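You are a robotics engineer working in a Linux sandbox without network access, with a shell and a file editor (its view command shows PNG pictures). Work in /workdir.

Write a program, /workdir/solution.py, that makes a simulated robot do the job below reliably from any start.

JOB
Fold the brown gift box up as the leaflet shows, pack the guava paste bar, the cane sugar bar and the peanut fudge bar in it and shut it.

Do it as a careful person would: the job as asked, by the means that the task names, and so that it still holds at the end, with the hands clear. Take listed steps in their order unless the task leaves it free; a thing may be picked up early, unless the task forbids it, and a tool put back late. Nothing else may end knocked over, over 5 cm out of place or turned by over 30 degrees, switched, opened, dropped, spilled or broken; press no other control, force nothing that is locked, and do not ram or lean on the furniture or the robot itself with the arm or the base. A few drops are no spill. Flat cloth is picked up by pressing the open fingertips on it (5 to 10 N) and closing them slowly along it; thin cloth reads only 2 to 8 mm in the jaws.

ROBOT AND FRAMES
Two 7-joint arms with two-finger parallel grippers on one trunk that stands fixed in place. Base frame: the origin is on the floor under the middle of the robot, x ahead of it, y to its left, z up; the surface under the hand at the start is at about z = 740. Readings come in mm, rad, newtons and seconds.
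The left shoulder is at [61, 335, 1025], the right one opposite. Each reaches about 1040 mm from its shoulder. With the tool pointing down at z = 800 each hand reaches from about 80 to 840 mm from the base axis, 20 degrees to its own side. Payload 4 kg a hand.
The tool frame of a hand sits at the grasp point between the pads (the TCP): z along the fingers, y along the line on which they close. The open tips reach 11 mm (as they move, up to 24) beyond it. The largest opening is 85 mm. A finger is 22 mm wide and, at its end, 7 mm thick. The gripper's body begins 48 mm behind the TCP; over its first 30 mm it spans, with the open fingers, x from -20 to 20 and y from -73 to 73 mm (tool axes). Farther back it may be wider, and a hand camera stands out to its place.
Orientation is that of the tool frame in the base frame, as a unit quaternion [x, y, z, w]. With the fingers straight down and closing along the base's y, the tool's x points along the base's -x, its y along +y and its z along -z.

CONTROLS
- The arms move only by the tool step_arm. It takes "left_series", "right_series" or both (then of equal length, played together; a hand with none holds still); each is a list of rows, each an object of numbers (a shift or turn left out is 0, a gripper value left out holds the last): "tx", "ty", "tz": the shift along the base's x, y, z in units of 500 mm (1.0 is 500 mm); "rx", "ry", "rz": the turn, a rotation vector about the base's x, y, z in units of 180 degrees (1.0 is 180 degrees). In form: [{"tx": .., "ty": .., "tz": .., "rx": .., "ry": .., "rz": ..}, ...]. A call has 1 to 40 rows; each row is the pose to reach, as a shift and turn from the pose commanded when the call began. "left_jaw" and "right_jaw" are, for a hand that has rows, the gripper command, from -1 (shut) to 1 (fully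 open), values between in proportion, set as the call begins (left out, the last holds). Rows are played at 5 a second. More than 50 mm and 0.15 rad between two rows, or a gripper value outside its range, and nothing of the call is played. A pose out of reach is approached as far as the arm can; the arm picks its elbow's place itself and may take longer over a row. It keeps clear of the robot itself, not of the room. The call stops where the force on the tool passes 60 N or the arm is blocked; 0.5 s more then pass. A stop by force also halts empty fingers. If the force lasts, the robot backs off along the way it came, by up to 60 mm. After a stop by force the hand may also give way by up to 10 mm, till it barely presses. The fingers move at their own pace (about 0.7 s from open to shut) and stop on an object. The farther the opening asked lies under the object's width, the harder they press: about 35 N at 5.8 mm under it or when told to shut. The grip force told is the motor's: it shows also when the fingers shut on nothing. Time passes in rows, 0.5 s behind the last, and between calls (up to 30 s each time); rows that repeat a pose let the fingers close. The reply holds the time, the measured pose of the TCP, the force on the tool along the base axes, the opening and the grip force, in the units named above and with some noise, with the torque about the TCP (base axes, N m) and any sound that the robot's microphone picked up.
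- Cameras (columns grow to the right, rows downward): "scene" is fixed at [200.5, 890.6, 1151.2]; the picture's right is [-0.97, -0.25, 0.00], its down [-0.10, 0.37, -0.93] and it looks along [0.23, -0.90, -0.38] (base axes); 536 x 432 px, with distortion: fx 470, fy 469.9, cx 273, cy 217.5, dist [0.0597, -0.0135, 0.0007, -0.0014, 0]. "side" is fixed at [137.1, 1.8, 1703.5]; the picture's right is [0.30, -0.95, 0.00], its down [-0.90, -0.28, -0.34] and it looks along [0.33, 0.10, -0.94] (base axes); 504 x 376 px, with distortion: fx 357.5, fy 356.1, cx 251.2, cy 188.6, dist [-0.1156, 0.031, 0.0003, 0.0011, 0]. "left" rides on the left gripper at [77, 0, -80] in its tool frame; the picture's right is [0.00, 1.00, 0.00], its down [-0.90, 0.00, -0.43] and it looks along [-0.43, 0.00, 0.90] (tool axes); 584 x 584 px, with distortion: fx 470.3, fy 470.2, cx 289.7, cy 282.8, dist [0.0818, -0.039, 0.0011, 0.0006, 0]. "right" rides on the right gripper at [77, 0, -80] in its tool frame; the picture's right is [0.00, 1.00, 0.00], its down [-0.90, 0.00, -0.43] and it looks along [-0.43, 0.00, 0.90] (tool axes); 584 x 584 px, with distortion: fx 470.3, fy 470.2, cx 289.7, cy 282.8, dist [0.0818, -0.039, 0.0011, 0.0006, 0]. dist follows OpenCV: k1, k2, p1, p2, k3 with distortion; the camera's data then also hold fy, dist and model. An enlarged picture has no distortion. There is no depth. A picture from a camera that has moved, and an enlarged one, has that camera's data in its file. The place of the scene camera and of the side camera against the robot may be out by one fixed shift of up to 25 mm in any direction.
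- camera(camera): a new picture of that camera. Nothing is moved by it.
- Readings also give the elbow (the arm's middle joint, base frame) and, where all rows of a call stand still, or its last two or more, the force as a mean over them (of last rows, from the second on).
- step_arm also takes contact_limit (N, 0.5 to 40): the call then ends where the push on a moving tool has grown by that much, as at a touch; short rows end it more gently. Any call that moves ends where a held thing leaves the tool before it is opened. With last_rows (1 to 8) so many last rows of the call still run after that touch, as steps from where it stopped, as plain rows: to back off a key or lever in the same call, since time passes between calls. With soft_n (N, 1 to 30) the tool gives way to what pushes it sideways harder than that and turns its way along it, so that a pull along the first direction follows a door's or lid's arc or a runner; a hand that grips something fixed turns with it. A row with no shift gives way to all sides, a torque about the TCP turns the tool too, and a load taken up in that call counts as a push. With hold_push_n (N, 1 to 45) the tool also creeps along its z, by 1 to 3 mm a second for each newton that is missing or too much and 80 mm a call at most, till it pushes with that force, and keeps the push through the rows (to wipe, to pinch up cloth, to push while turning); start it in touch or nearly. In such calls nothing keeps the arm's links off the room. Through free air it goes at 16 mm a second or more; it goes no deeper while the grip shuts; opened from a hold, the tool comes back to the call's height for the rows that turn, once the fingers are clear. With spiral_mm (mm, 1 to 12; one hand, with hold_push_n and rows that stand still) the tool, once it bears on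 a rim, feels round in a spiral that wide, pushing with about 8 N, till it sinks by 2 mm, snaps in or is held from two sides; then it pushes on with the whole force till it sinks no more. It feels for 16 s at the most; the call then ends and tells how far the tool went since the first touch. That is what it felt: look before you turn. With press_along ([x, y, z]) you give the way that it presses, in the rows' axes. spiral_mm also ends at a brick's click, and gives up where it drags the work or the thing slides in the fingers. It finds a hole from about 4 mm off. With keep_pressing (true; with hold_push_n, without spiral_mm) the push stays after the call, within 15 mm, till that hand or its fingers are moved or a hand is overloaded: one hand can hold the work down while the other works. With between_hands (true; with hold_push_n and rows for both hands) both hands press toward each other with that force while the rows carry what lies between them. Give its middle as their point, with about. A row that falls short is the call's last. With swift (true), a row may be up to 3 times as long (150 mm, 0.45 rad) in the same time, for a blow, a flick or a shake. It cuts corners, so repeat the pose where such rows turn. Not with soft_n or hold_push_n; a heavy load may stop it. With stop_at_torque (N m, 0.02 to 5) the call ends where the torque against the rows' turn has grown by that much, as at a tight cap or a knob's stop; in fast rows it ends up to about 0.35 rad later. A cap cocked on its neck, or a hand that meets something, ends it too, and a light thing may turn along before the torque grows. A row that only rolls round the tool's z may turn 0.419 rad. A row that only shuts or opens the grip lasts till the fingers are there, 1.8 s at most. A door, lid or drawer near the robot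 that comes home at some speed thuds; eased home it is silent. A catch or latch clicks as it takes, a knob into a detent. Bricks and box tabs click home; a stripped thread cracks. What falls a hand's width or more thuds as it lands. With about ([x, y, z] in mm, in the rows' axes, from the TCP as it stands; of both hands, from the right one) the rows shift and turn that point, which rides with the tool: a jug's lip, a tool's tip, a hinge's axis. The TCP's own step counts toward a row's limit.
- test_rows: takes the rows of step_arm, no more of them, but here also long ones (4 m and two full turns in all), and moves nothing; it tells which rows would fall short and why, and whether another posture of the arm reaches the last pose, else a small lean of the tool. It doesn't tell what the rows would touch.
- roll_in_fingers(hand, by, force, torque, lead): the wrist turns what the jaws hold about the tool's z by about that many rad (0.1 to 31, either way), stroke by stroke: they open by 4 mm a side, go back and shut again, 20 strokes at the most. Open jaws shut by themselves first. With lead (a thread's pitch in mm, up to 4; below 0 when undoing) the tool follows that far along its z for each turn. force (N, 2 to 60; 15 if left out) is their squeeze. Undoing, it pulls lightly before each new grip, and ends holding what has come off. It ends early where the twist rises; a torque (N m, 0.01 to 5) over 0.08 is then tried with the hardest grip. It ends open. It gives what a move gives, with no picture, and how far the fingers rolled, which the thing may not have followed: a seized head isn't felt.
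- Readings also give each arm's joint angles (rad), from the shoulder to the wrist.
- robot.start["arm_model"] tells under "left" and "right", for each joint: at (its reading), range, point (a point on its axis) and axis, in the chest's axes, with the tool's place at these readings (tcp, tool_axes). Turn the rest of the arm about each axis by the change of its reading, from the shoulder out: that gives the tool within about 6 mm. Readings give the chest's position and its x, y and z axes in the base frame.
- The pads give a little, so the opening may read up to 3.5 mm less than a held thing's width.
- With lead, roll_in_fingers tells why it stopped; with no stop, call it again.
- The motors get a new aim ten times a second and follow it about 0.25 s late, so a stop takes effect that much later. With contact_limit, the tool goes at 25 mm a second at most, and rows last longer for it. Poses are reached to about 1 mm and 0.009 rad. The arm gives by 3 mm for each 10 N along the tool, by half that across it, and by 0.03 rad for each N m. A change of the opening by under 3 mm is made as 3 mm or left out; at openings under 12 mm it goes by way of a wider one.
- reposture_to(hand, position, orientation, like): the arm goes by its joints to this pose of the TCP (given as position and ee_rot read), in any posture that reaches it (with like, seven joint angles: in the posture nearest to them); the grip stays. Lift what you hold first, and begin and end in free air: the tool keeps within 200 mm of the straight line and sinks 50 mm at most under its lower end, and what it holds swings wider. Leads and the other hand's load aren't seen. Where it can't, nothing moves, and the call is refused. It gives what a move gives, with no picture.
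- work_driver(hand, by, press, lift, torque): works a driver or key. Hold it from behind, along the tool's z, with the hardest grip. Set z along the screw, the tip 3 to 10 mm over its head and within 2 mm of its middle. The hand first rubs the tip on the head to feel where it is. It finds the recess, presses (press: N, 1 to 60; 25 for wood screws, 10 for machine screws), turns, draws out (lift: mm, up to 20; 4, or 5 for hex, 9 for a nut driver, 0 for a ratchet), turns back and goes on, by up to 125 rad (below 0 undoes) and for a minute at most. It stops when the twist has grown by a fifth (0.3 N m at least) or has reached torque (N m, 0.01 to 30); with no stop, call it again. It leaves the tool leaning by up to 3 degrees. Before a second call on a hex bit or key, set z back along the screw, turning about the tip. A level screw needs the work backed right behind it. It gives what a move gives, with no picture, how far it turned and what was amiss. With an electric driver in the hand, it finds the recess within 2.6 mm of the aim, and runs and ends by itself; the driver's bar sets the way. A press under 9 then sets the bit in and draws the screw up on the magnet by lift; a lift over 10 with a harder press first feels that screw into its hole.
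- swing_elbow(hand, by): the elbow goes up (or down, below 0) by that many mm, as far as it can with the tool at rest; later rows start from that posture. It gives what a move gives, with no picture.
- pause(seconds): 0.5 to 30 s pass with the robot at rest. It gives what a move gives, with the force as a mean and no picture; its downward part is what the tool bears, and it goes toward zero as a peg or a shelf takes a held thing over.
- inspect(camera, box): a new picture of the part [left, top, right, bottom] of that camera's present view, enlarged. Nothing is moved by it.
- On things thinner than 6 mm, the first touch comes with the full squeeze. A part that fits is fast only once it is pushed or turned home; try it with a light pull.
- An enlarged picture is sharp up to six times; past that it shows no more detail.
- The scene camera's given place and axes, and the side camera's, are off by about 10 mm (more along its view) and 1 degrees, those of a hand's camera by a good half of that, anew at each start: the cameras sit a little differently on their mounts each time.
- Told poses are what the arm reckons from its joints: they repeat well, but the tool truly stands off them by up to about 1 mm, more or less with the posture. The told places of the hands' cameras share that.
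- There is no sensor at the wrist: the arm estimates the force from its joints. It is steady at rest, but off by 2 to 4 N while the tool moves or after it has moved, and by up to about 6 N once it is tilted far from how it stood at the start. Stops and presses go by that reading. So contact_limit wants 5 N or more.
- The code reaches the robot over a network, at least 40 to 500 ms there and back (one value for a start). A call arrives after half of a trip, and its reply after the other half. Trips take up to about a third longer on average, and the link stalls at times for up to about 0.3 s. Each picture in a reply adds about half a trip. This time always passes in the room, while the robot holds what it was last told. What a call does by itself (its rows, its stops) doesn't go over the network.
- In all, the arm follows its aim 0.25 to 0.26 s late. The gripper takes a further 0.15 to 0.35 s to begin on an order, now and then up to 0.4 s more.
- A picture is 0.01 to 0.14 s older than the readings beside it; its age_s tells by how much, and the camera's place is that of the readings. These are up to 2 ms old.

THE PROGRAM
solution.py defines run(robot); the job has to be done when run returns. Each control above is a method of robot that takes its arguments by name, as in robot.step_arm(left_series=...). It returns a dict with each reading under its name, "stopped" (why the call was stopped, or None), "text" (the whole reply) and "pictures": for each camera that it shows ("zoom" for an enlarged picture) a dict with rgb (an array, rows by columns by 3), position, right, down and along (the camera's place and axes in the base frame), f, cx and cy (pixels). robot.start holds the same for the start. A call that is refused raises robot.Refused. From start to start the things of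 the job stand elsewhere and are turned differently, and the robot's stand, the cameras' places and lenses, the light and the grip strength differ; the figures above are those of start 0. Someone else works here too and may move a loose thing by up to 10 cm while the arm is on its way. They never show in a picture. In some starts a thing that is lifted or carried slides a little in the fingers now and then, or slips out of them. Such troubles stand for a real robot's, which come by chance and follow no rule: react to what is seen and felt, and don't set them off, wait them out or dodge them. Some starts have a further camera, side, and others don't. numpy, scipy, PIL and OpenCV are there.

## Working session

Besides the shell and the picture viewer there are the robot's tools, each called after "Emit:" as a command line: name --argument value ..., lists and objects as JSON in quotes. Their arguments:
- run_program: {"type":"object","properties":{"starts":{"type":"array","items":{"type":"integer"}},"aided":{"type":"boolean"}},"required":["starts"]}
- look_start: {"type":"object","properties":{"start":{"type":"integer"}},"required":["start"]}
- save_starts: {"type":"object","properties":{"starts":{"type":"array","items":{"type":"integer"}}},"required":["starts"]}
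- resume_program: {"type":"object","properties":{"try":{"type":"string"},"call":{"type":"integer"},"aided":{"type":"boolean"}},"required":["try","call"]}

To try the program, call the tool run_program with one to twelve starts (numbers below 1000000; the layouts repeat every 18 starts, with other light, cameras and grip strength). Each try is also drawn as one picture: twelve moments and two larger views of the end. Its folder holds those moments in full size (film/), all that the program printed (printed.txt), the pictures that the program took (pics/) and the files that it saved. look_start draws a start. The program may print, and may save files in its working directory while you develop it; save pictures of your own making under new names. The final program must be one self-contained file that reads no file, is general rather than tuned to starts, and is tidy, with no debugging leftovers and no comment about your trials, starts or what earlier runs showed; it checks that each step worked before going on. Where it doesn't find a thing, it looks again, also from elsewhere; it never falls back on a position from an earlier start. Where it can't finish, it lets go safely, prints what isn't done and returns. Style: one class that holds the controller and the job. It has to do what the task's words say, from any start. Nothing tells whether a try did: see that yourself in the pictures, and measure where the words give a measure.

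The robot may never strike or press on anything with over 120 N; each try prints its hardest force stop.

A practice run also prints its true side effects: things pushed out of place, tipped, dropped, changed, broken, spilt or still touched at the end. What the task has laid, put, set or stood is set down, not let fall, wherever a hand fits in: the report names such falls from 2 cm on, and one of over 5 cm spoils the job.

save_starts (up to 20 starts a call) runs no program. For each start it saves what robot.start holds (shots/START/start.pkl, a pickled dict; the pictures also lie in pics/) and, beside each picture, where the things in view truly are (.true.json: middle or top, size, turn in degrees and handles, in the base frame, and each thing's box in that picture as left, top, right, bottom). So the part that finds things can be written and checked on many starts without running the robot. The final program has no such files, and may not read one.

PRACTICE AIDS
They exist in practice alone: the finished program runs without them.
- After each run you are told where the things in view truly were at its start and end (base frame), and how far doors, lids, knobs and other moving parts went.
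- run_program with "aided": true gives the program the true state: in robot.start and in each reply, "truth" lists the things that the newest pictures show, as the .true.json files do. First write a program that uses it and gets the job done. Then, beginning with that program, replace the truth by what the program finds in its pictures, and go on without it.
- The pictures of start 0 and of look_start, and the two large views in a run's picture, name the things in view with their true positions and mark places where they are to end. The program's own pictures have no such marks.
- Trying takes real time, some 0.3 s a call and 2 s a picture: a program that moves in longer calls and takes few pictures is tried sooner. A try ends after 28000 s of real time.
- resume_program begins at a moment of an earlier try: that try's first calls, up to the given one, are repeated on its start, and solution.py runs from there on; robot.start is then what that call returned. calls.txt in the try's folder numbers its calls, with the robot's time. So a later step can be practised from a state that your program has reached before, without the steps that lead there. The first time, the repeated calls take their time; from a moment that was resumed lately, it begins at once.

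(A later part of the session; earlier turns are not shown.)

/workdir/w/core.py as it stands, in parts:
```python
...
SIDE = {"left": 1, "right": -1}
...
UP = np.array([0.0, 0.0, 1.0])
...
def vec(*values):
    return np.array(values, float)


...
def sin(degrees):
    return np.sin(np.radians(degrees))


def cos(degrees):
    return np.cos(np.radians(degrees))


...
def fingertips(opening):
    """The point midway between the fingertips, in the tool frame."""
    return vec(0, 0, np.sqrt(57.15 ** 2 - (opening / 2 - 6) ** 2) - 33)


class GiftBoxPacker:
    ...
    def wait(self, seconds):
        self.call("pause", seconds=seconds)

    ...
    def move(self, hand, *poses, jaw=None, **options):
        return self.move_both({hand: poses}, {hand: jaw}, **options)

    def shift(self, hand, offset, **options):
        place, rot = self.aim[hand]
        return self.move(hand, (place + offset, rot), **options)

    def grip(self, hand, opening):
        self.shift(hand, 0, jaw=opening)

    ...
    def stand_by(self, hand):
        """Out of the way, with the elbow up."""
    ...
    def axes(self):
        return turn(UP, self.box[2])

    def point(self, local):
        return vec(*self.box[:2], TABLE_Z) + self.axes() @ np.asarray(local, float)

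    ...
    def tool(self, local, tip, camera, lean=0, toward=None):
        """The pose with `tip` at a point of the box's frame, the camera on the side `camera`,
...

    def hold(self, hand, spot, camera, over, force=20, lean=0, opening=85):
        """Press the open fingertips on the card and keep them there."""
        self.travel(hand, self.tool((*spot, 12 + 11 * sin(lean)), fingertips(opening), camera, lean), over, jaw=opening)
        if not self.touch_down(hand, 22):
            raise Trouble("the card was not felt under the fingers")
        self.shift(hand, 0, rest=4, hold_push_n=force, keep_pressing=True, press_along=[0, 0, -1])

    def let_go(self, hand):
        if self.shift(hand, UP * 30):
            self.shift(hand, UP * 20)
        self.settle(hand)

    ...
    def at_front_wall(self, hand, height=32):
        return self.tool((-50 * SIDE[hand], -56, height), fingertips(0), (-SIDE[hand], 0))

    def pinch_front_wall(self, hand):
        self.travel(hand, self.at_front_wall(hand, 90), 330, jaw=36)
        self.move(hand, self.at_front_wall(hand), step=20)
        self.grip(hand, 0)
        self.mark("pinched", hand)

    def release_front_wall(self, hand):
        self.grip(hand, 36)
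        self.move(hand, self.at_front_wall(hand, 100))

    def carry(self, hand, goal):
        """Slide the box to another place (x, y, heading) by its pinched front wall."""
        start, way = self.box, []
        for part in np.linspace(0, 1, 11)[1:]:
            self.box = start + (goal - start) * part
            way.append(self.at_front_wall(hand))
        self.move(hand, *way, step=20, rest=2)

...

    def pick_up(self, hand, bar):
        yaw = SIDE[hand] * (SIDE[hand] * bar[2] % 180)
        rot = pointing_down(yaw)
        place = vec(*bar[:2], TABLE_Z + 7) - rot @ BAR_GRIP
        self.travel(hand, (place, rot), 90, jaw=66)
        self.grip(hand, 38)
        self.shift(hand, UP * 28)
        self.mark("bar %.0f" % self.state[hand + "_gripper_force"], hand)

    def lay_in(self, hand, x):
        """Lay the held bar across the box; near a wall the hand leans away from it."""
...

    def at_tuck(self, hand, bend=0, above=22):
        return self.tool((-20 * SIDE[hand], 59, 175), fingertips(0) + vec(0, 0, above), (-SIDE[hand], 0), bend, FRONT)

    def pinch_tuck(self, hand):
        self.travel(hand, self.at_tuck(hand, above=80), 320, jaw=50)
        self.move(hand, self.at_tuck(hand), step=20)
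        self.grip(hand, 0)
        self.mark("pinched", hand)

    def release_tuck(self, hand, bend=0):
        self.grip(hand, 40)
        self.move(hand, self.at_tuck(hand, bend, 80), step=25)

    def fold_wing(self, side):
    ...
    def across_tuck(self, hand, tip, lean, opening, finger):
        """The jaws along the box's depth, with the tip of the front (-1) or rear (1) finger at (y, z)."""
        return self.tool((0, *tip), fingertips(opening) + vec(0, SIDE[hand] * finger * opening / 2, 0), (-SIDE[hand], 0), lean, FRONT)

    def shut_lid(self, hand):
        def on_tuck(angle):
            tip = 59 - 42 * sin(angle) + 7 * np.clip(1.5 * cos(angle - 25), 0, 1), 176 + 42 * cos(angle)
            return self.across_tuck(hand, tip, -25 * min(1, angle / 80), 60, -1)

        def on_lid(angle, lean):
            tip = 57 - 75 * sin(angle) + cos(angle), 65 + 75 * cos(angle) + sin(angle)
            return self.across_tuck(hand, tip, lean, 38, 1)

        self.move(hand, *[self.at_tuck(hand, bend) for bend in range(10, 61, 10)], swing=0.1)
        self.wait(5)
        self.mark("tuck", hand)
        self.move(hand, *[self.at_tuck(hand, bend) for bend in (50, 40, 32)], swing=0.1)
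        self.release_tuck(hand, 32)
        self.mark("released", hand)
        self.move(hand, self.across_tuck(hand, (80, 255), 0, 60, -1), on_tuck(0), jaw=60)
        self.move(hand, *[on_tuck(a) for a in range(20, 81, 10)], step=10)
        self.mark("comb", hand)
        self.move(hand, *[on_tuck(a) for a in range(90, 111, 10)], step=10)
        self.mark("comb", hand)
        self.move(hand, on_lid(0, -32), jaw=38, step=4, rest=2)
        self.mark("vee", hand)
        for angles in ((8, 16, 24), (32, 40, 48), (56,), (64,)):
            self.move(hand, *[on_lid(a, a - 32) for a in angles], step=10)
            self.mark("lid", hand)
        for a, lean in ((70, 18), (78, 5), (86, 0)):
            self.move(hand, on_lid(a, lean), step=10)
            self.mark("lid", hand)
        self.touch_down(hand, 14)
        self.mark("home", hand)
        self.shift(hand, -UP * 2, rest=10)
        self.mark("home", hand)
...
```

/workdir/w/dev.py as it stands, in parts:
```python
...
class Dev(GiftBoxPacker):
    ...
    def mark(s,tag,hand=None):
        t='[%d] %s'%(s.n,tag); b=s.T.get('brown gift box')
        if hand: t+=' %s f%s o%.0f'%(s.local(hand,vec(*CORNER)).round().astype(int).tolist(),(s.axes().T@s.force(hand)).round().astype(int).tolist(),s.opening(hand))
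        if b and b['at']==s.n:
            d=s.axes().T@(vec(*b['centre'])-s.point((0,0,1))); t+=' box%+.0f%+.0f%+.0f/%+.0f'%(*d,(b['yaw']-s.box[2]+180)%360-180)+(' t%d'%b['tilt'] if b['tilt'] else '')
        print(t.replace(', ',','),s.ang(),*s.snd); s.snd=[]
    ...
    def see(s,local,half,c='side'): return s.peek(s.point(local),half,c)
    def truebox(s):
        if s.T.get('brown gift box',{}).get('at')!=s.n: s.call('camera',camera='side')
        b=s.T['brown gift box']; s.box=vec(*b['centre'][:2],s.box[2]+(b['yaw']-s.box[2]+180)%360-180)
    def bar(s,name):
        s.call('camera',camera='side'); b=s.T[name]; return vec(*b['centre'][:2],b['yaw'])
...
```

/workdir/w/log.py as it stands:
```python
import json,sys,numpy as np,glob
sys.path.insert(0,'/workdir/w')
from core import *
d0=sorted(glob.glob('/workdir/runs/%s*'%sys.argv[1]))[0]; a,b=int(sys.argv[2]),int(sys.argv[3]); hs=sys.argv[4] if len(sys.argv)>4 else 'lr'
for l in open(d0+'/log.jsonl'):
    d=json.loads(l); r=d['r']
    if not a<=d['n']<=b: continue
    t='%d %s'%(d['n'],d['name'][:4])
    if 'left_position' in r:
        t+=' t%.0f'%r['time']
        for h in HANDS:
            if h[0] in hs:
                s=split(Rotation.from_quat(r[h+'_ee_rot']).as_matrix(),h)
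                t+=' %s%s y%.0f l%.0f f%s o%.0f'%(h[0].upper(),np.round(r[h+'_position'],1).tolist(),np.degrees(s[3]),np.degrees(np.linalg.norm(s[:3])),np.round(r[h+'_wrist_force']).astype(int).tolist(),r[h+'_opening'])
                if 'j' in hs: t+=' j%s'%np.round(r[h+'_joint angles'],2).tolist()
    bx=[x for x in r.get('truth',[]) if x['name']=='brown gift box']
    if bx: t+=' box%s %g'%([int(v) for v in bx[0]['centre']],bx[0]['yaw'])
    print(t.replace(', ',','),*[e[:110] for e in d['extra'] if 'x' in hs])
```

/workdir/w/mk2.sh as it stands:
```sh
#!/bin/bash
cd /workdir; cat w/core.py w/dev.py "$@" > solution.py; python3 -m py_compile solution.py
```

Emit:
resume_program --try "034_start12" --call 224 --aided true

```text
start 12: the program ran to its end; ended at 684 s after 56 calls; force stops 0; side effects: none; picture: runs/037_start12/film.png
truly, at the start (base frame, mm): brown gift box middle [348.0, 34.0, 741.0], turned -86.0 degrees; guava paste bar middle [618.0, 421.0, 748.0], turned 15.0 degrees; brown gift box inside top [352.0, 35.0, 742.0], turned -86.0 degrees; cane sugar bar middle [454.0, 324.0, 748.0], turned 163.0 degrees; peanut fudge bar middle [565.0, -152.0, 748.0], turned 93.0 degrees; brown gift box right back ear middle [443.0, -72.0, 741.0], turned to 0.0 degrees (shut 90.0, open 0.0); brown gift box back wall middle [436.0, 41.0, 741.0], turned to -0.0 degrees (shut 90.0, open 0.0); brown gift box right lid wing middle [532.0, -58.0, 741.0], turned to 0.0 degrees (shut 90.0, open 0.0); brown gift box lid middle [523.0, 48.0, 741.0], turned to -0.0 degrees (shut 90.0, open 0.0); brown gift box right outer wall middle [358.0, -88.0, 741.0], turned to -0.0 degrees (shut 90.0, open 0.0); brown gift box right wall top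 middle [360.0, -123.0, 741.0], turned to 0.0 degrees (shut 90.0, open 0.0); brown gift box right inner wall middle [363.0, -156.0, 741.0], turned to 0.0 degrees (shut 90.0, open 0.0); brown gift box tuck flap middle [606.0, 54.0, 741.0], turned to -0.0 degrees (shut 90.0, open 0.0); brown gift box left back ear middle [426.0, 154.0, 741.0], turned to 0.0 degrees (shut 90.0, open 0.0); brown gift box left lid wing middle [515.0, 154.0, 741.0], turned to 0.0 degrees (shut 90.0, open 0.0); brown gift box right front ear middle [271.0, -85.0, 741.0], turned to -0.0 degrees (shut 90.0, open 0.0)
truly, at the end (base frame, mm): brown gift box middle [432.0, 2.0, 741.0], turned -90.0 degrees; guava paste bar middle [617.0, 421.0, 748.0], turned 15.0 degrees; brown gift box inside top [436.0, 2.0, 742.0], turned -90.0 degrees; cane sugar bar middle [541.0, 489.0, 748.0], turned 90.0 degrees; peanut fudge bar middle [620.0, -470.0, 748.0], turned -90.0 degrees; brown gift box left lid wing middle [489.0, 109.0, 861.0], turned to 0.1 degrees (shut 90.0, open 0.0); brown gift box right lid wing middle [489.0, -104.0, 861.0], turned to 0.1 degrees (shut 90.0, open 0.0); brown gift box left wall top middle [431.0, 91.0, 805.0], turned to 88.2 degrees (shut 90.0, open 0.0); brown gift box right wall top middle [432.0, -87.0, 805.0], turned to 88.6 degrees (shut 90.0, open 0.0); brown gift box tuck flap middle [491.0, 2.0, 944.0], turned to -2.5 degrees (shut 90.0, open 0.0); brown gift box left outer wall middle [431.0, 93.0, 773.0], turned to 89.6 degrees (shut 90.0, open 0.0); brown gift box left inner wall middle [431.0, 89.0, 774.0], turned to 92.0 degrees (shut 90.0, open 0.0); brown gift box right outer wall middle [432.0, -89.0, 773.0], turned to 89.6 degrees (shut 90.0, open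 0.0); brown gift box left back ear middle [463.0, 91.0, 772.0], turned to 89.5 degrees (shut 90.0, open 0.0); brown gift box left front ear middle [400.0, 91.0, 771.0], turned to 89.5 degrees (shut 90.0, open 0.0); brown gift box right inner wall middle [432.0, -84.0, 774.0], turned to 90.7 degrees (shut 90.0, open 0.0)
truly, parts that move: brown gift box right back ear turns from 90 (shut) to 0 (open) degrees: 0 at the start, 0 to 89.5 on the way, 89.5 at the end; brown gift box back wall turns from 90 (shut) to 0 (open) degrees: -0 at the start, -0 to -0 on the way, -0 at the end; brown gift box right lid wing turns from 90 (shut) to 0 (open) degrees: 0 at the start, 0 to 0.1 on the way, 0.1 at the end; brown gift box lid turns from 90 (shut) to 0 (open) degrees: -0 at the start, -0 to -0 on the way, -0 at the end; brown gift box right outer wall turns from 90 (shut) to 0 (open) degrees: -0 at the start, -0 to 89.6 on the way, 89.6 at the end; brown gift box right wall top turns from 90 (shut) to 0 (open) degrees: 0 at the start, 0 to 88.6 on the way, 88.6 at the end; brown gift box right inner wall turns from 90 (shut) to 0 (open) degrees: 0 at the start, 0 to 90.7 on the way, 90.7 at the end; brown gift box tuck flap turns from 90 (shut) to 0 (open) degrees: -0 at the start, -2.5 to -0 on the way, -2.5 at the end
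guava paste bar 38 (38.4, 0.8) (38.4, 0.6)
guava paste bar 35 (35.6, 2.6) (35.6, 2.1)
guava paste bar 32 (33.5, 4.9) (33.5, 4.4)
guava paste bar 29 (31.6, 7.3) (31.6, 6.7)
peanut fudge bar 38 (39.2, 2.6) (39.2, 2.1)
peanut fudge bar 37 (38.8, 3.5) (38.8, 4.2)
peanut fudge bar 36 (38.4, 5.8) (38.4, 6.1)
peanut fudge bar 35 (38.0, 8.2) (38.0, 8.3)
440 0 -90 ['every row is in reach', 'right hand would fall short: row 2 (row 2: the arm would mee', 'every row is in reach', 'every row is in reach']
480 0 -90 ['every row is in reach', 'right hand would fall short: row 2 (row 2: the arm would mee', 'every row is in reach', 'every row is in reach']
520 0 -90 ['every row is in reach', 'every row is in reach', 'every row is in reach', 'right hand would fall short: row 2 (row 2: joint 6 at its en']
480 0 -60 ['every row is in reach', 'every row is in reach', 'every row is in reach', 'right hand would fall short: row 2 (row 2: joint 6 at its en']
440 -100 -90 ['every row is in reach', 'every row is in reach', 'every row is in reach', 'every row is in reach']
480 -100 -90 ['every row is in reach', 'every row is in reach', 'every row is in reach', 'every row is in reach']
```

```bash
cd /workdir
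python3 - <<'E'
s=open('/workdir/w/core.py').read()
s=s.replace("def pick_up(self, hand, bar):","def pick_up(self, hand, bar, opening):").replace("        self.grip(hand, 38)\n        self.shift(hand, UP * 28)","        self.grip(hand, opening)\n        self.shift(hand, UP * 28)")
s=s.replace("-25 * min(1, angle / 80)","-15 * min(1, angle / 80)").replace("on_lid(0, -32)","on_lid(0, -15)").replace("on_lid(a, a - 32)","on_lid(a, max(a - 32, -15))")
open('/workdir/w/core.py','w').write(s)
E
cat > w/f5.py <<'E'
def run(robot):
    s=Dev(robot)
    try:
        s.box=vec(430,0,-90); s.truebox(); s.pinch_front_wall('right'); s.carry('right',vec(440,-90,-90)); s.release_front_wall('right'); s.stand_by('right'); s.truebox()
        for name,h,x,o in (('guava paste bar','left',47,33),('cane sugar bar','left',-47,38),('peanut fudge bar','right',0,37)):
            s.pick_up(h,s.bar(name),o); s.lay_in(h,x); s.stand_by(h); s.see((0,0,30),110)
            b=s.T[name]; print(name,(s.axes().T@(vec(*b['centre'])-s.point((0,0,0)))).round(),b['yaw'],b['tilt']); s.mark('laid'); s.truebox()
        s.pinch_tuck('left'); s.see((110,50,130),60); s.fold_wing(1); s.release_tuck('left'); s.stand_by('left'); s.stand_by('right')
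        s.pinch_tuck('right'); s.see((-110,50,130),60); s.fold_wing(-1); s.stand_by('left'); s.see((0,0,130),110,'scene')
        s.shut_lid('right'); s.stand_by('right'); s.wait(10); s.see((0,0,30),130); s.mark('end')
    except Trouble as e: print('TROUBLE',s.n,e)
E
w/mk2.sh w/f5.py
```

```text
(no output)
```

Emit:
resume_program --try "034_start12" --call 224 --aided true

```text
start 12: the program ran to its end; ended at 879 s after 101 calls; force stops 0; side effects: none; picture: runs/038_start12/film.png
truly, at the start (base frame, mm): brown gift box middle [348.0, 34.0, 741.0], turned -86.0 degrees; guava paste bar middle [618.0, 421.0, 748.0], turned 15.0 degrees; brown gift box inside top [352.0, 35.0, 742.0], turned -86.0 degrees; cane sugar bar middle [454.0, 324.0, 748.0], turned 163.0 degrees; peanut fudge bar middle [565.0, -152.0, 748.0], turned 93.0 degrees; brown gift box right back ear middle [443.0, -72.0, 741.0], turned to 0.0 degrees (shut 90.0, open 0.0); brown gift box back wall middle [436.0, 41.0, 741.0], turned to -0.0 degrees (shut 90.0, open 0.0); brown gift box right lid wing middle [532.0, -58.0, 741.0], turned to 0.0 degrees (shut 90.0, open 0.0); brown gift box lid middle [523.0, 48.0, 741.0], turned to -0.0 degrees (shut 90.0, open 0.0); brown gift box right outer wall middle [358.0, -88.0, 741.0], turned to -0.0 degrees (shut 90.0, open 0.0); brown gift box right wall top middle [360.0, -123.0, 741.0], turned to 0.0 degrees (shut 90.0, open 0.0); brown gift box right inner wall middle [363.0, -156.0, 741.0], turned to 0.0 degrees (shut 90.0, open 0.0); brown gift box tuck flap middle [606.0, 54.0, 741.0], turned to -0.0 degrees (shut 90.0, open 0.0); brown gift box left back ear middle [426.0, 154.0, 741.0], turned to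 0.0 degrees (shut 90.0, open 0.0); brown gift box left lid wing middle [515.0, 154.0, 741.0], turned to 0.0 degrees (shut 90.0, open 0.0); brown gift box right front ear middle [271.0, -85.0, 741.0], turned to -0.0 degrees (shut 90.0, open 0.0)
truly, at the end (base frame, mm): brown gift box middle [418.0, -92.0, 741.0], turned -94.0 degrees; guava paste bar middle [416.0, -142.0, 750.0], turned -4.0 degrees; brown gift box inside top [422.0, -92.0, 742.0], turned -94.0 degrees; cane sugar bar middle [424.0, -41.0, 750.0], turned -6.0 degrees; brown gift box right lid wing middle [407.0, -172.0, 817.0], turned to 94.4 degrees (shut 90.0, open 0.0); brown gift box right wall top middle [411.0, -181.0, 805.0], turned to 88.7 degrees (shut 90.0, open 0.0); brown gift box right outer wall middle [411.0, -183.0, 773.0], turned to 89.6 degrees (shut 90.0, open 0.0); brown gift box right inner wall middle [411.0, -178.0, 774.0], turned to 90.7 degrees (shut 90.0, open 0.0); brown gift box tuck flap middle [355.0, -87.0, 878.0], turned to 11.4 degrees (shut 90.0, open 0.0); brown gift box lid middle [427.0, -93.0, 836.0], turned to 54.4 degrees (shut 90.0, open 0.0); brown gift box back wall middle [473.0, -96.0, 773.0], turned to 91.2 degrees (shut 90.0, open 0.0); brown gift box front wall middle [362.0, -88.0, 773.0], turned to 90.0 degrees (shut 90.0, open 0.0); brown gift box left lid wing middle [419.0, -11.0, 817.0], turned to 94.6 degrees (shut 90.0, open 0.0)
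truly, parts that move: brown gift box right back ear turns from 90 (shut) to 0 (open) degrees: 0 at the start, 0 to 89.5 on the way, 89.5 at the end; brown gift box back wall turns from 90 (shut) to 0 (open) degrees: -0 at the start, -0 to 91.2 on the way, 91.2 at the end; brown gift box right lid wing turns from 90 (shut) to 0 (open) degrees: 0 at the start, 0 to 158.4 on the way, 94.4 at the end; brown gift box lid turns from 90 (shut) to 0 (open) degrees: -0 at the start, -0.5 to 88.1 on the way, 54.4 at the end; brown gift box right outer wall turns from 90 (shut) to 0 (open) degrees: -0 at the start, -0 to 89.6 on the way, 89.6 at the end; brown gift box right wall top turns from 90 (shut) to 0 (open) degrees: 0 at the start, 0 to 88.7 on the way, 88.7 at the end; brown gift box right inner wall turns from 90 (shut) to 0 (open) degrees: 0 at the start, 0 to 90.7 on the way, 90.7 at the end; brown gift box tuck flap turns from 90 (shut) to 0 (open) degrees: -0 at the start, -2.5 to 52.5 on the way, 11.4 at the end
[4] pinched [39,-56,32] f[-1,0,0] o2 box+0+0+0/+0 bw=89 fw=90 lbe=90? lfe=90 liw=92 low=90? lwt=88 rbe=90 riw=91 row=90 rwt=89 tf=-2?
[13] bar 3 [-516,172,34] f[-1,-2,1] o34 box+0+0+0/+0 
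[15] down [48,7,7] f[1,0,2] o35 box+0+0+0/+0 
guava paste bar [46.  1. 10.] -1.0 0
[21] laid box-1-1+0/+0 rfe=90
[25] bar 17 [-585,90,34] f[0,0,1] o40 box+0+0+0/+0 
[27] down [-48,7,12] f[1,-1,2] o40 box+0+0+0/+0 
cane sugar bar [-47.   2.  10.] 0.0 0
[33] laid box+0+0+0/+0 
[37] bar 4 [383,186,33] f[0,1,-2] o39 box+0+0+0/+0 
[39] down [-1,7,12] f[0,0,-1] o39 box+0+0+0/+0 
peanut fudge bar [-1.  3. 10.] -1.0 0
[45] laid box+0+0+0/+0 
[48] pinched [-9,59,197] f[0,0,4] o2 box-0+1+0/+0 tf=1
[55] wing [49,43,128] f[-1,-3,0] o0 box-0+1+0/+0 rlw=158
[56] released [190,20,129] f[-4,0,-1] o0 box-0+1+0/+0 rlw=95
[65] pinched [9,59,196] f[-2,0,0] o2 box-0+1+0/+0 
[72] wing [-49,43,127] f[3,0,0] o0 box-0+1+0/+0 llw=159
[73] released [-189,21,128] f[4,1,2] o0 box-0+1+0/+0 llw=95
[79] tuck [10,39,185] f[-2,1,-1] o2 box+1+17+0/+0 bw=90 lid=7 tf=52
[82] released [9,16,243] f[0,2,-2] o40 box+1+16+0/+0 lid=2 tf=17
[84] comb [-10,51,171] f[-1,0,1] o60 box+1+16+0/+0 lid=18 tf=30
[85] comb [-11,48,149] f[-2,0,1] o60 box+1+16+0/+0 lid=28 tf=19
[86] vee [-11,40,144] f[-1,1,-1] o38 box+1+16+0/+0 lid=32 tf=17
[87] lid [-11,8,136] f[0,0,-1] o38 box+3-19+0/-2 lid=35
[88] lid [-11,-15,110] f[0,2,0] o38 box+3-22+0/-3 lid=61
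[89] lid [-11,-22,99] f[-1,3,-1] o38 box+3-22+0/-3 lid=72
[90] lid [-11,-26,88] f[-1,3,-1] o38 box+3-22+0/-3 lid=82
[91] lid [-11,-31,85] f[0,0,-1] o38 box+3-22+0/-3 lid=80
[92] lid [-12,-36,79] f[-1,0,0] o38 box+3-22+0/-3 lid=82
[93] lid [-11,-37,70] f[-1,-1,0] o38 box+3-22+0/-3 lid=85
[94] home [-11,-37,66] f[-1,0,0] o38 box+3-22+0/-3 lid=88 tf=11
[95] home [-11,-37,66] f[0,0,3] o38 box+3-22+0/-3 
[96] free [-11,-37,94] f[0,0,-3] o38 box+3-22+0/-3 lid=72
[101] end box+3-22+0/-3 lid=54
```

```bash
cd /workdir
python3 - <<'E'
s=open('/workdir/w/core.py').read()
s=s.replace("def hold(self, hand, spot, camera, over, force=20, lean=0, opening=85):","def hold(self, hand, spot, camera, over, force=20, lean=0, height=0):")
s=s.replace("self.tool((*spot, 12 + 11 * sin(lean)), fingertips(opening), camera, lean), over, jaw=opening)","self.tool((*spot, height + 12 + 11 * sin(lean)), fingertips(85), camera, lean), over, jaw=85)")
open('/workdir/w/core.py','w').write(s)
E
cat > w/f6.py <<'E'
def run(robot):
    s=Dev(robot)
    try:
        s.box=vec(440,-90,-90); s.truebox()
        s.hold('left',(-97,0),(-1,0),260,force=12,lean=22,height=60); s.mark('held','left'); s.see((0,0,130),110,'scene')
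        s.shut_lid('right'); s.let_go('left'); s.stand_by('right'); s.stand_by('left'); s.wait(10); s.see((0,0,30),130); s.mark('end')
    except Trouble as e: print('TROUBLE',s.n,e)
E
w/mk2.sh w/f6.py; python3 w/log.py 038 72 78
```

```text
72 paus t810 L[473.4,-22.7,882.9] y-1 l50 f[0,-3,0] o0 R[498.3,-109.8,960.5] y-271 l0 f[-1,2,-1] o2 box[441,-89,741] -91
73 step t813 L[453.4,118.6,883.3] y-1 l50 f[1,-4,2] o0 R[498.2,-109.8,960.5] y-271 l0 f[-1,1,-1] o2 box[441,-89,741] -91
74 step t814 L[453.8,118.3,1040.1] y-1 l50 f[0,-3,0] o0 R[498.2,-109.8,960.5] y-271 l0 f[0,1,-1] o2 box[441,-89,741] -91
75 repo t827 L[429.8,379.8,1059.7] y270 l0 f[1,-1,2] o0 R[498.2,-109.8,960.5] y-271 l0 f[0,1,-1] o2 box[442,-89,741] -91
76 came box[442,-89,741] -91
77 insp box[442,-89,741] -91
78 step t832 L[430.0,380.3,1060.0] y270 l0 f[0,0,2] o0 R[458.3,-110.1,937.2] y-271 l60 f[2,1,-1] o2 box[457,-90,741] -91
```

Emit:
resume_program --try "038_start12" --call 299 --aided true

```text
start 12: the program ran to its end; ended at 893 s after 32 calls; force stops 0; side effects: none; picture: runs/039_start12/film.png
truly, at the start (base frame, mm): brown gift box middle [348.0, 34.0, 741.0], turned -86.0 degrees; guava paste bar middle [618.0, 421.0, 748.0], turned 15.0 degrees; brown gift box inside top [352.0, 35.0, 742.0], turned -86.0 degrees; cane sugar bar middle [454.0, 324.0, 748.0], turned 163.0 degrees; peanut fudge bar middle [565.0, -152.0, 748.0], turned 93.0 degrees; brown gift box right back ear middle [443.0, -72.0, 741.0], turned to 0.0 degrees (shut 90.0, open 0.0); brown gift box back wall middle [436.0, 41.0, 741.0], turned to -0.0 degrees (shut 90.0, open 0.0); brown gift box right lid wing middle [532.0, -58.0, 741.0], turned to 0.0 degrees (shut 90.0, open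 0.0); brown gift box lid middle [523.0, 48.0, 741.0], turned to -0.0 degrees (shut 90.0, open 0.0); brown gift box right outer wall middle [358.0, -88.0, 741.0], turned to -0.0 degrees (shut 90.0, open 0.0); brown gift box right wall top middle [360.0, -123.0, 741.0], turned to 0.0 degrees (shut 90.0, open 0.0); brown gift box right inner wall middle [363.0, -156.0, 741.0], turned to 0.0 degrees (shut 90.0, open 0.0); brown gift box tuck flap middle [606.0, 54.0, 741.0], turned to -0.0 degrees (shut 90.0, open 0.0); brown gift box left back ear middle [426.0, 154.0, 741.0], turned to 0.0 degrees (shut 90.0, open 0.0); brown gift box left lid wing middle [515.0, 154.0, 741.0], turned to 0.0 degrees (shut 90.0, open 0.0); brown gift box right front ear middle [271.0, -85.0, 741.0], turned to -0.0 degrees (shut 90.0, open 0.0)
truly, at the end (base frame, mm): brown gift box middle [444.0, -89.0, 741.0], turned -91.0 degrees; guava paste bar middle [443.0, -139.0, 750.0], turned -2.0 degrees; cane sugar bar middle [447.0, -38.0, 750.0], turned -3.0 degrees; brown gift box right lid wing middle [436.0, -170.0, 817.0], turned to 94.5 degrees (shut 90.0, open 0.0); brown gift box right wall top middle [441.0, -178.0, 805.0], turned to 88.7 degrees (shut 90.0, open 0.0); brown gift box right outer wall middle [441.0, -180.0, 773.0], turned to 89.6 degrees (shut 90.0, open 0.0); brown gift box tuck flap middle [379.0, -88.0, 873.0], turned to 21.0 degrees (shut 90.0, open 0.0); brown gift box right inner wall middle [441.0, -175.0, 774.0], turned to 90.7 degrees (shut 90.0, open 0.0); brown gift box lid middle [453.0, -90.0, 836.0], turned to 54.5 degrees (shut 90.0, open 0.0); brown gift box front wall middle [388.0, -88.0, 773.0], turned to 90.1 degrees (shut 90.0, open 0.0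); brown gift box back wall middle [499.0, -91.0, 773.0], turned to 91.2 degrees (shut 90.0, open 0.0); brown gift box left lid wing middle [441.0, -9.0, 817.0], turned to 94.7 degrees (shut 90.0, open 0.0)
truly, parts that move: brown gift box right back ear turns from 90 (shut) to 0 (open) degrees: 0 at the start, 0 to 89.5 on the way, 89.5 at the end; brown gift box back wall turns from 90 (shut) to 0 (open) degrees: -0 at the start, -0 to 91.2 on the way, 91.2 at the end; brown gift box right lid wing turns from 90 (shut) to 0 (open) degrees: 0 at the start, 0 to 158.4 on the way, 94.5 at the end; brown gift box lid turns from 90 (shut) to 0 (open) degrees: -0 at the start, -0.5 to 87.9 on the way, 54.5 at the end; brown gift box right outer wall turns from 90 (shut) to 0 (open) degrees: -0 at the start, -0 to 89.6 on the way, 89.6 at the end; brown gift box right wall top turns from 90 (shut) to 0 (open) degrees: 0 at the start, 0 to 88.7 on the way, 88.7 at the end; brown gift box right inner wall turns from 90 (shut) to 0 (open) degrees: 0 at the start, 0 to 90.7 on the way, 90.7 at the end; brown gift box tuck flap turns from 90 (shut) to 0 (open) degrees: -0 at the start, -2.5 to 59.9 on the way, 21 at the end
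[3] held [-82,0,55] f[3,-2,12] o86 box-0+1+0/-1 bw=90 fw=90 lbe=90 lfe=90 liw=92 llw=95 low=90 lwt=88 rbe=90? riw=91? rlw=95 row=90? rwt=89?
[7] tuck [9,40,186] f[-1,1,-1] o2 box-0+1+0/+0 tf=60
[10] released [9,17,242] f[0,1,-3] o40 box-0+1+0/+0 tf=24
[12] comb [-10,51,171] f[-1,0,2] o60 box-0+1+0/+0 bw=91 lid=13 tf=29
[13] comb [-11,48,149] f[-1,1,0] o60 box-0+1+0/+0 lid=22 tf=24
[14] vee [-11,39,144] f[0,0,1] o38 box-0+1+0/+0 lid=25
[15] lid [-11,9,136] f[-1,2,-2] o38 box-0+1+0/+0 lid=43
[16] lid [-11,-16,110] f[-1,1,0] o38 box-0+1+0/+0 lid=67
[17] lid [-12,-21,99] f[-1,2,0] o38 box-0+1+0/+0 lid=75
[18] lid [-11,-26,88] f[-1,2,-1] o38 box-0+1+0/+0 lid=83
[19] lid [-11,-31,85] f[-1,1,0] o38 box-0+1+0/+0 lid=82
[20] lid [-11,-35,78] f[-1,0,0] o38 box-0+1+0/+0 
[21] lid [-11,-37,70] f[-1,0,0] o38 box-0+1+0/+0 lid=86
[22] home [-11,-36,66] f[-1,-1,0] o38 box-0+1+0/+0 lid=88 tf=21
[23] home [-11,-36,65] f[0,-1,2] o38 box-0+1+0/+0 
[24] free [-11,-37,94] f[-2,0,-2] o38 box-0+1+0/+0 lid=73
[32] end box-0+2+0/+0 lid=54
```

```bash
cd /workdir
python3 - <<'E'
s=open('/workdir/w/core.py').read()
s=s.replace("""        return self.tool((-20 * SIDE[hand], 59, 175), fingertips(0)""","""        return self.tool((-20 * SIDE[hand], 59 + back, 175), fingertips(0)""").replace("def at_tuck(self, hand, bend=0, above=22):","def at_tuck(self, hand, bend=0, above=22, back=0):")
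a=s.index("        self.move(hand, *[self.at_tuck(hand, bend) for bend in range(10, 61, 10)]"); b=s.index("        self.move(hand, on_lid(0, -15)")
s=s[:a]+'''        self.move(hand, *[self.at_tuck(hand, bend, back=bend / 10) for bend in range(10, 101, 10)], swing=0.1)
        self.wait(14)
        self.mark("tuck", hand)
        self.move(hand, *[self.at_tuck(hand, bend) for bend in (90, 80, 70)], swing=0.1)
        self.mark("tuck", hand)
        self.release_tuck(hand, 70)
        self.mark("released", hand)
        self.move(hand, self.at_tuck(hand, 30, 90), self.across_tuck(hand, (40, 245), 0, 60, -1), on_tuck(35), jaw=60)
        self.move(hand, *[on_tuck(a) for a in range(50, 81, 10)], step=10)
        self.mark("comb", hand)
        self.move(hand, *[on_tuck(a) for a in range(90, 111, 10)], step=10)
        self.mark("comb", hand)
'''+s[b:]
s=s.replace("tip = 59 - 42 * sin(angle) + 7 * np.clip(1.5 * cos(angle - 25), 0, 1), 176 + 42 * cos(angle)","tip = 58 - 46 * sin(angle) + 7 * np.clip(1.5 * cos(angle - 25), 0, 1), 176 + 46 * cos(angle)")
open('/workdir/w/core.py','w').write(s)
E
cat > w/f6.py <<'E'
def run(robot):
    s=Dev(robot)
    try:
        s.box=vec(440,-90,-90); s.truebox(); s.release_tuck('right'); s.move('right',s.at_front_wall('right',270)); s.pinch_front_wall('right'); s.carry('right',vec(450,30,0)); s.release_front_wall('right'); s.truebox(); s.pinch_tuck('right')
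        s.hold('left',(-97,0),(-1,0),260,force=12,lean=22,height=60); s.mark('held','left'); s.see((0,0,130),110,'side')
        s.shut_lid('right'); s.let_go('left'); s.stand_by('right'); s.stand_by('left'); s.wait(10); s.see((0,0,30),130); s.mark('end')
    except Trouble as e: print('TROUBLE',s.n,e)
E
w/mk2.sh w/f6.py
```

```text
(no output)
```

Emit:
resume_program --try "038_start12" --call 299 --aided true

```text
start 12: the program ran to its end; ended at 936 s after 47 calls; force stops 0; side effects: none; picture: runs/040_start12/film.png
truly, at the start (base frame, mm): brown gift box middle [348.0, 34.0, 741.0], turned -86.0 degrees; guava paste bar middle [618.0, 421.0, 748.0], turned 15.0 degrees; brown gift box inside top [352.0, 35.0, 742.0], turned -86.0 degrees; cane sugar bar middle [454.0, 324.0, 748.0], turned 163.0 degrees; peanut fudge bar middle [565.0, -152.0, 748.0], turned 93.0 degrees; brown gift box right back ear middle [443.0, -72.0, 741.0], turned to 0.0 degrees (shut 90.0, open 0.0); brown gift box back wall middle [436.0, 41.0, 741.0], turned to -0.0 degrees (shut 90.0, open 0.0); brown gift box right lid wing middle [532.0, -58.0, 741.0], turned to 0.0 degrees (shut 90.0, open 0.0); brown gift box lid middle [523.0, 48.0, 741.0], turned to -0.0 degrees (shut 90.0, open 0.0); brown gift box right outer wall middle [358.0, -88.0, 741.0], turned to -0.0 degrees (shut 90.0, open 0.0); brown gift box right wall top middle [360.0, -123.0, 741.0], turned to 0.0 degrees (shut 90.0, open 0.0); brown gift box right inner wall middle [363.0, -156.0, 741.0], turned to 0.0 degrees (shut 90.0, open 0.0); brown gift box tuck flap middle [606.0, 54.0, 741.0], turned to -0.0 degrees (shut 90.0, open 0.0); brown gift box left back ear middle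 [426.0, 154.0, 741.0], turned to 0.0 degrees (shut 90.0, open 0.0); brown gift box left lid wing middle [515.0, 154.0, 741.0], turned to 0.0 degrees (shut 90.0, open 0.0); brown gift box right front ear middle [271.0, -85.0, 741.0], turned to -0.0 degrees (shut 90.0, open 0.0)
truly, at the end (base frame, mm): brown gift box middle [453.0, 32.0, 741.0], turned 0.0 degrees; guava paste bar middle [507.0, 29.0, 750.0], turned 89.0 degrees; brown gift box inside top [453.0, 36.0, 742.0], turned 0.0 degrees; cane sugar bar middle [403.0, 26.0, 750.0], turned 92.0 degrees; peanut fudge bar middle [451.0, 29.0, 750.0], turned 83.0 degrees; brown gift box back wall middle [453.0, 88.0, 773.0], turned to 90.7 degrees (shut 90.0, open 0.0); brown gift box lid middle [453.0, 33.0, 811.0], turned to 82.5 degrees (shut 90.0, open 0.0); brown gift box left back ear middle [364.0, 62.0, 771.0], turned to 89.5 degrees (shut 90.0, open 0.0); brown gift box left wall top middle [364.0, 32.0, 805.0], turned to 88.0 degrees (shut 90.0, open 0.0); brown gift box right back ear middle [542.0, 64.0, 771.0], turned to 89.5 degrees (shut 90.0, open 0.0); brown gift box right wall top middle [542.0, 33.0, 805.0], turned to 88.7 degrees (shut 90.0, open 0.0); brown gift box left lid wing middle [373.0, 29.0, 788.0], turned to 94.4 degrees (shut 90.0, open 0.0); brown gift box tuck flap middle [454.0, -22.0, 789.0], turned to 96.3 degrees (shut 90.0, open 0.0)
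truly, parts that move: brown gift box right back ear turns from 90 (shut) to 0 (open) degrees: 0 at the start, 0 to 89.5 on the way, 89.5 at the end; brown gift box back wall turns from 90 (shut) to 0 (open) degrees: -0 at the start, -0 to 91.2 on the way, 90.7 at the end; brown gift box right lid wing turns from 90 (shut) to 0 (open) degrees: 0 at the start, 0 to 94.6 on the way, 94.1 at the end; brown gift box lid turns from 90 (shut) to 0 (open) degrees: -0 at the start, -1.6 to 82.5 on the way, 82.5 at the end; brown gift box right outer wall turns from 90 (shut) to 0 (open) degrees: -0 at the start, -0 to 89.6 on the way, 89.6 at the end; brown gift box right wall top turns from 90 (shut) to 0 (open) degrees: 0 at the start, 0 to 88.7 on the way, 88.7 at the end; brown gift box right inner wall turns from 90 (shut) to 0 (open) degrees: 0 at the start, 0 to 90.7 on the way, 90.7 at the end; brown gift box tuck flap turns from 90 (shut) to 0 (open) degrees: -0 at the start, -0 to 126.6 on the way, 96.3 at the end
[7] pinched [39,-56,32] f[-1,0,-1] o2 box+0+0+0/+0 bw=90 fw=90 lfe=90 liw=92 llw=95? lwt=88? rbe=90 rfe=90 riw=91 rlw=95 row=90 rwt=89
[14] pinched [9,59,197] f[0,1,-2] o2 box+0+0+0/+0 lid=-1 tf=1
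[18] held [-81,0,55] f[-2,0,11] o86 box+2+1+1/+0 low=90 lid=-0
[22] tuck [11,45,172] f[-2,0,-3] o2 box+5+2+1/+0 t1 bw=88 lid=-1 tf=102
[23] tuck [12,37,183] f[2,1,-1] o2 box+4+2+1/+0 t1 bw=90 lid=2 tf=69
[25] released [9,-16,202] f[0,3,-1] o40 box+4+2+0/+0 tf=60
[27] comb [-10,46,171] f[1,1,-2] o60 box+4+2+0/+0 lid=3 tf=75
[28] comb [-11,42,147] f[0,0,2] o60 box+4+2+0/+0 lid=6 tf=108
[29] vee [-11,39,143] f[1,1,0] o38 box+4+2+0/+0 tf=127
[30] lid [-11,9,134] f[-1,2,-2] o30 box+4+2+0/+0 bw=91 lid=25 tf=126
[31] lid [-10,0,128] f[1,2,0] o37 box+4+2+0/+0 lid=30 tf=118
[32] lid [-11,-21,99] f[0,4,2] o36 box+4+2+0/+0 lid=54 tf=116
[33] lid [-11,-26,88] f[-1,2,0] o36 box+4+2+0/+0 lid=63 tf=115
[34] lid [-11,-31,85] f[1,1,0] o36 box+4+2+0/+0 lid=68 tf=104
[35] lid [-11,-35,79] f[-1,0,0] o39 box+4+2+0/+0 lid=76 tf=101
[36] lid [-11,-36,73] f[-2,0,5] o39 box+4+2+0/+0 lid=82 tf=97
[37] home [-11,-34,73] f[-1,0,2] o38 box+4+2+0/+0 
[38] home [-11,-33,73] f[-1,0,4] o38 box+4+2+0/+0 
[39] free [-11,-34,100] f[1,2,-3] o37 box+4+2+0/+0 
[47] end box+4+2+0/+0
```

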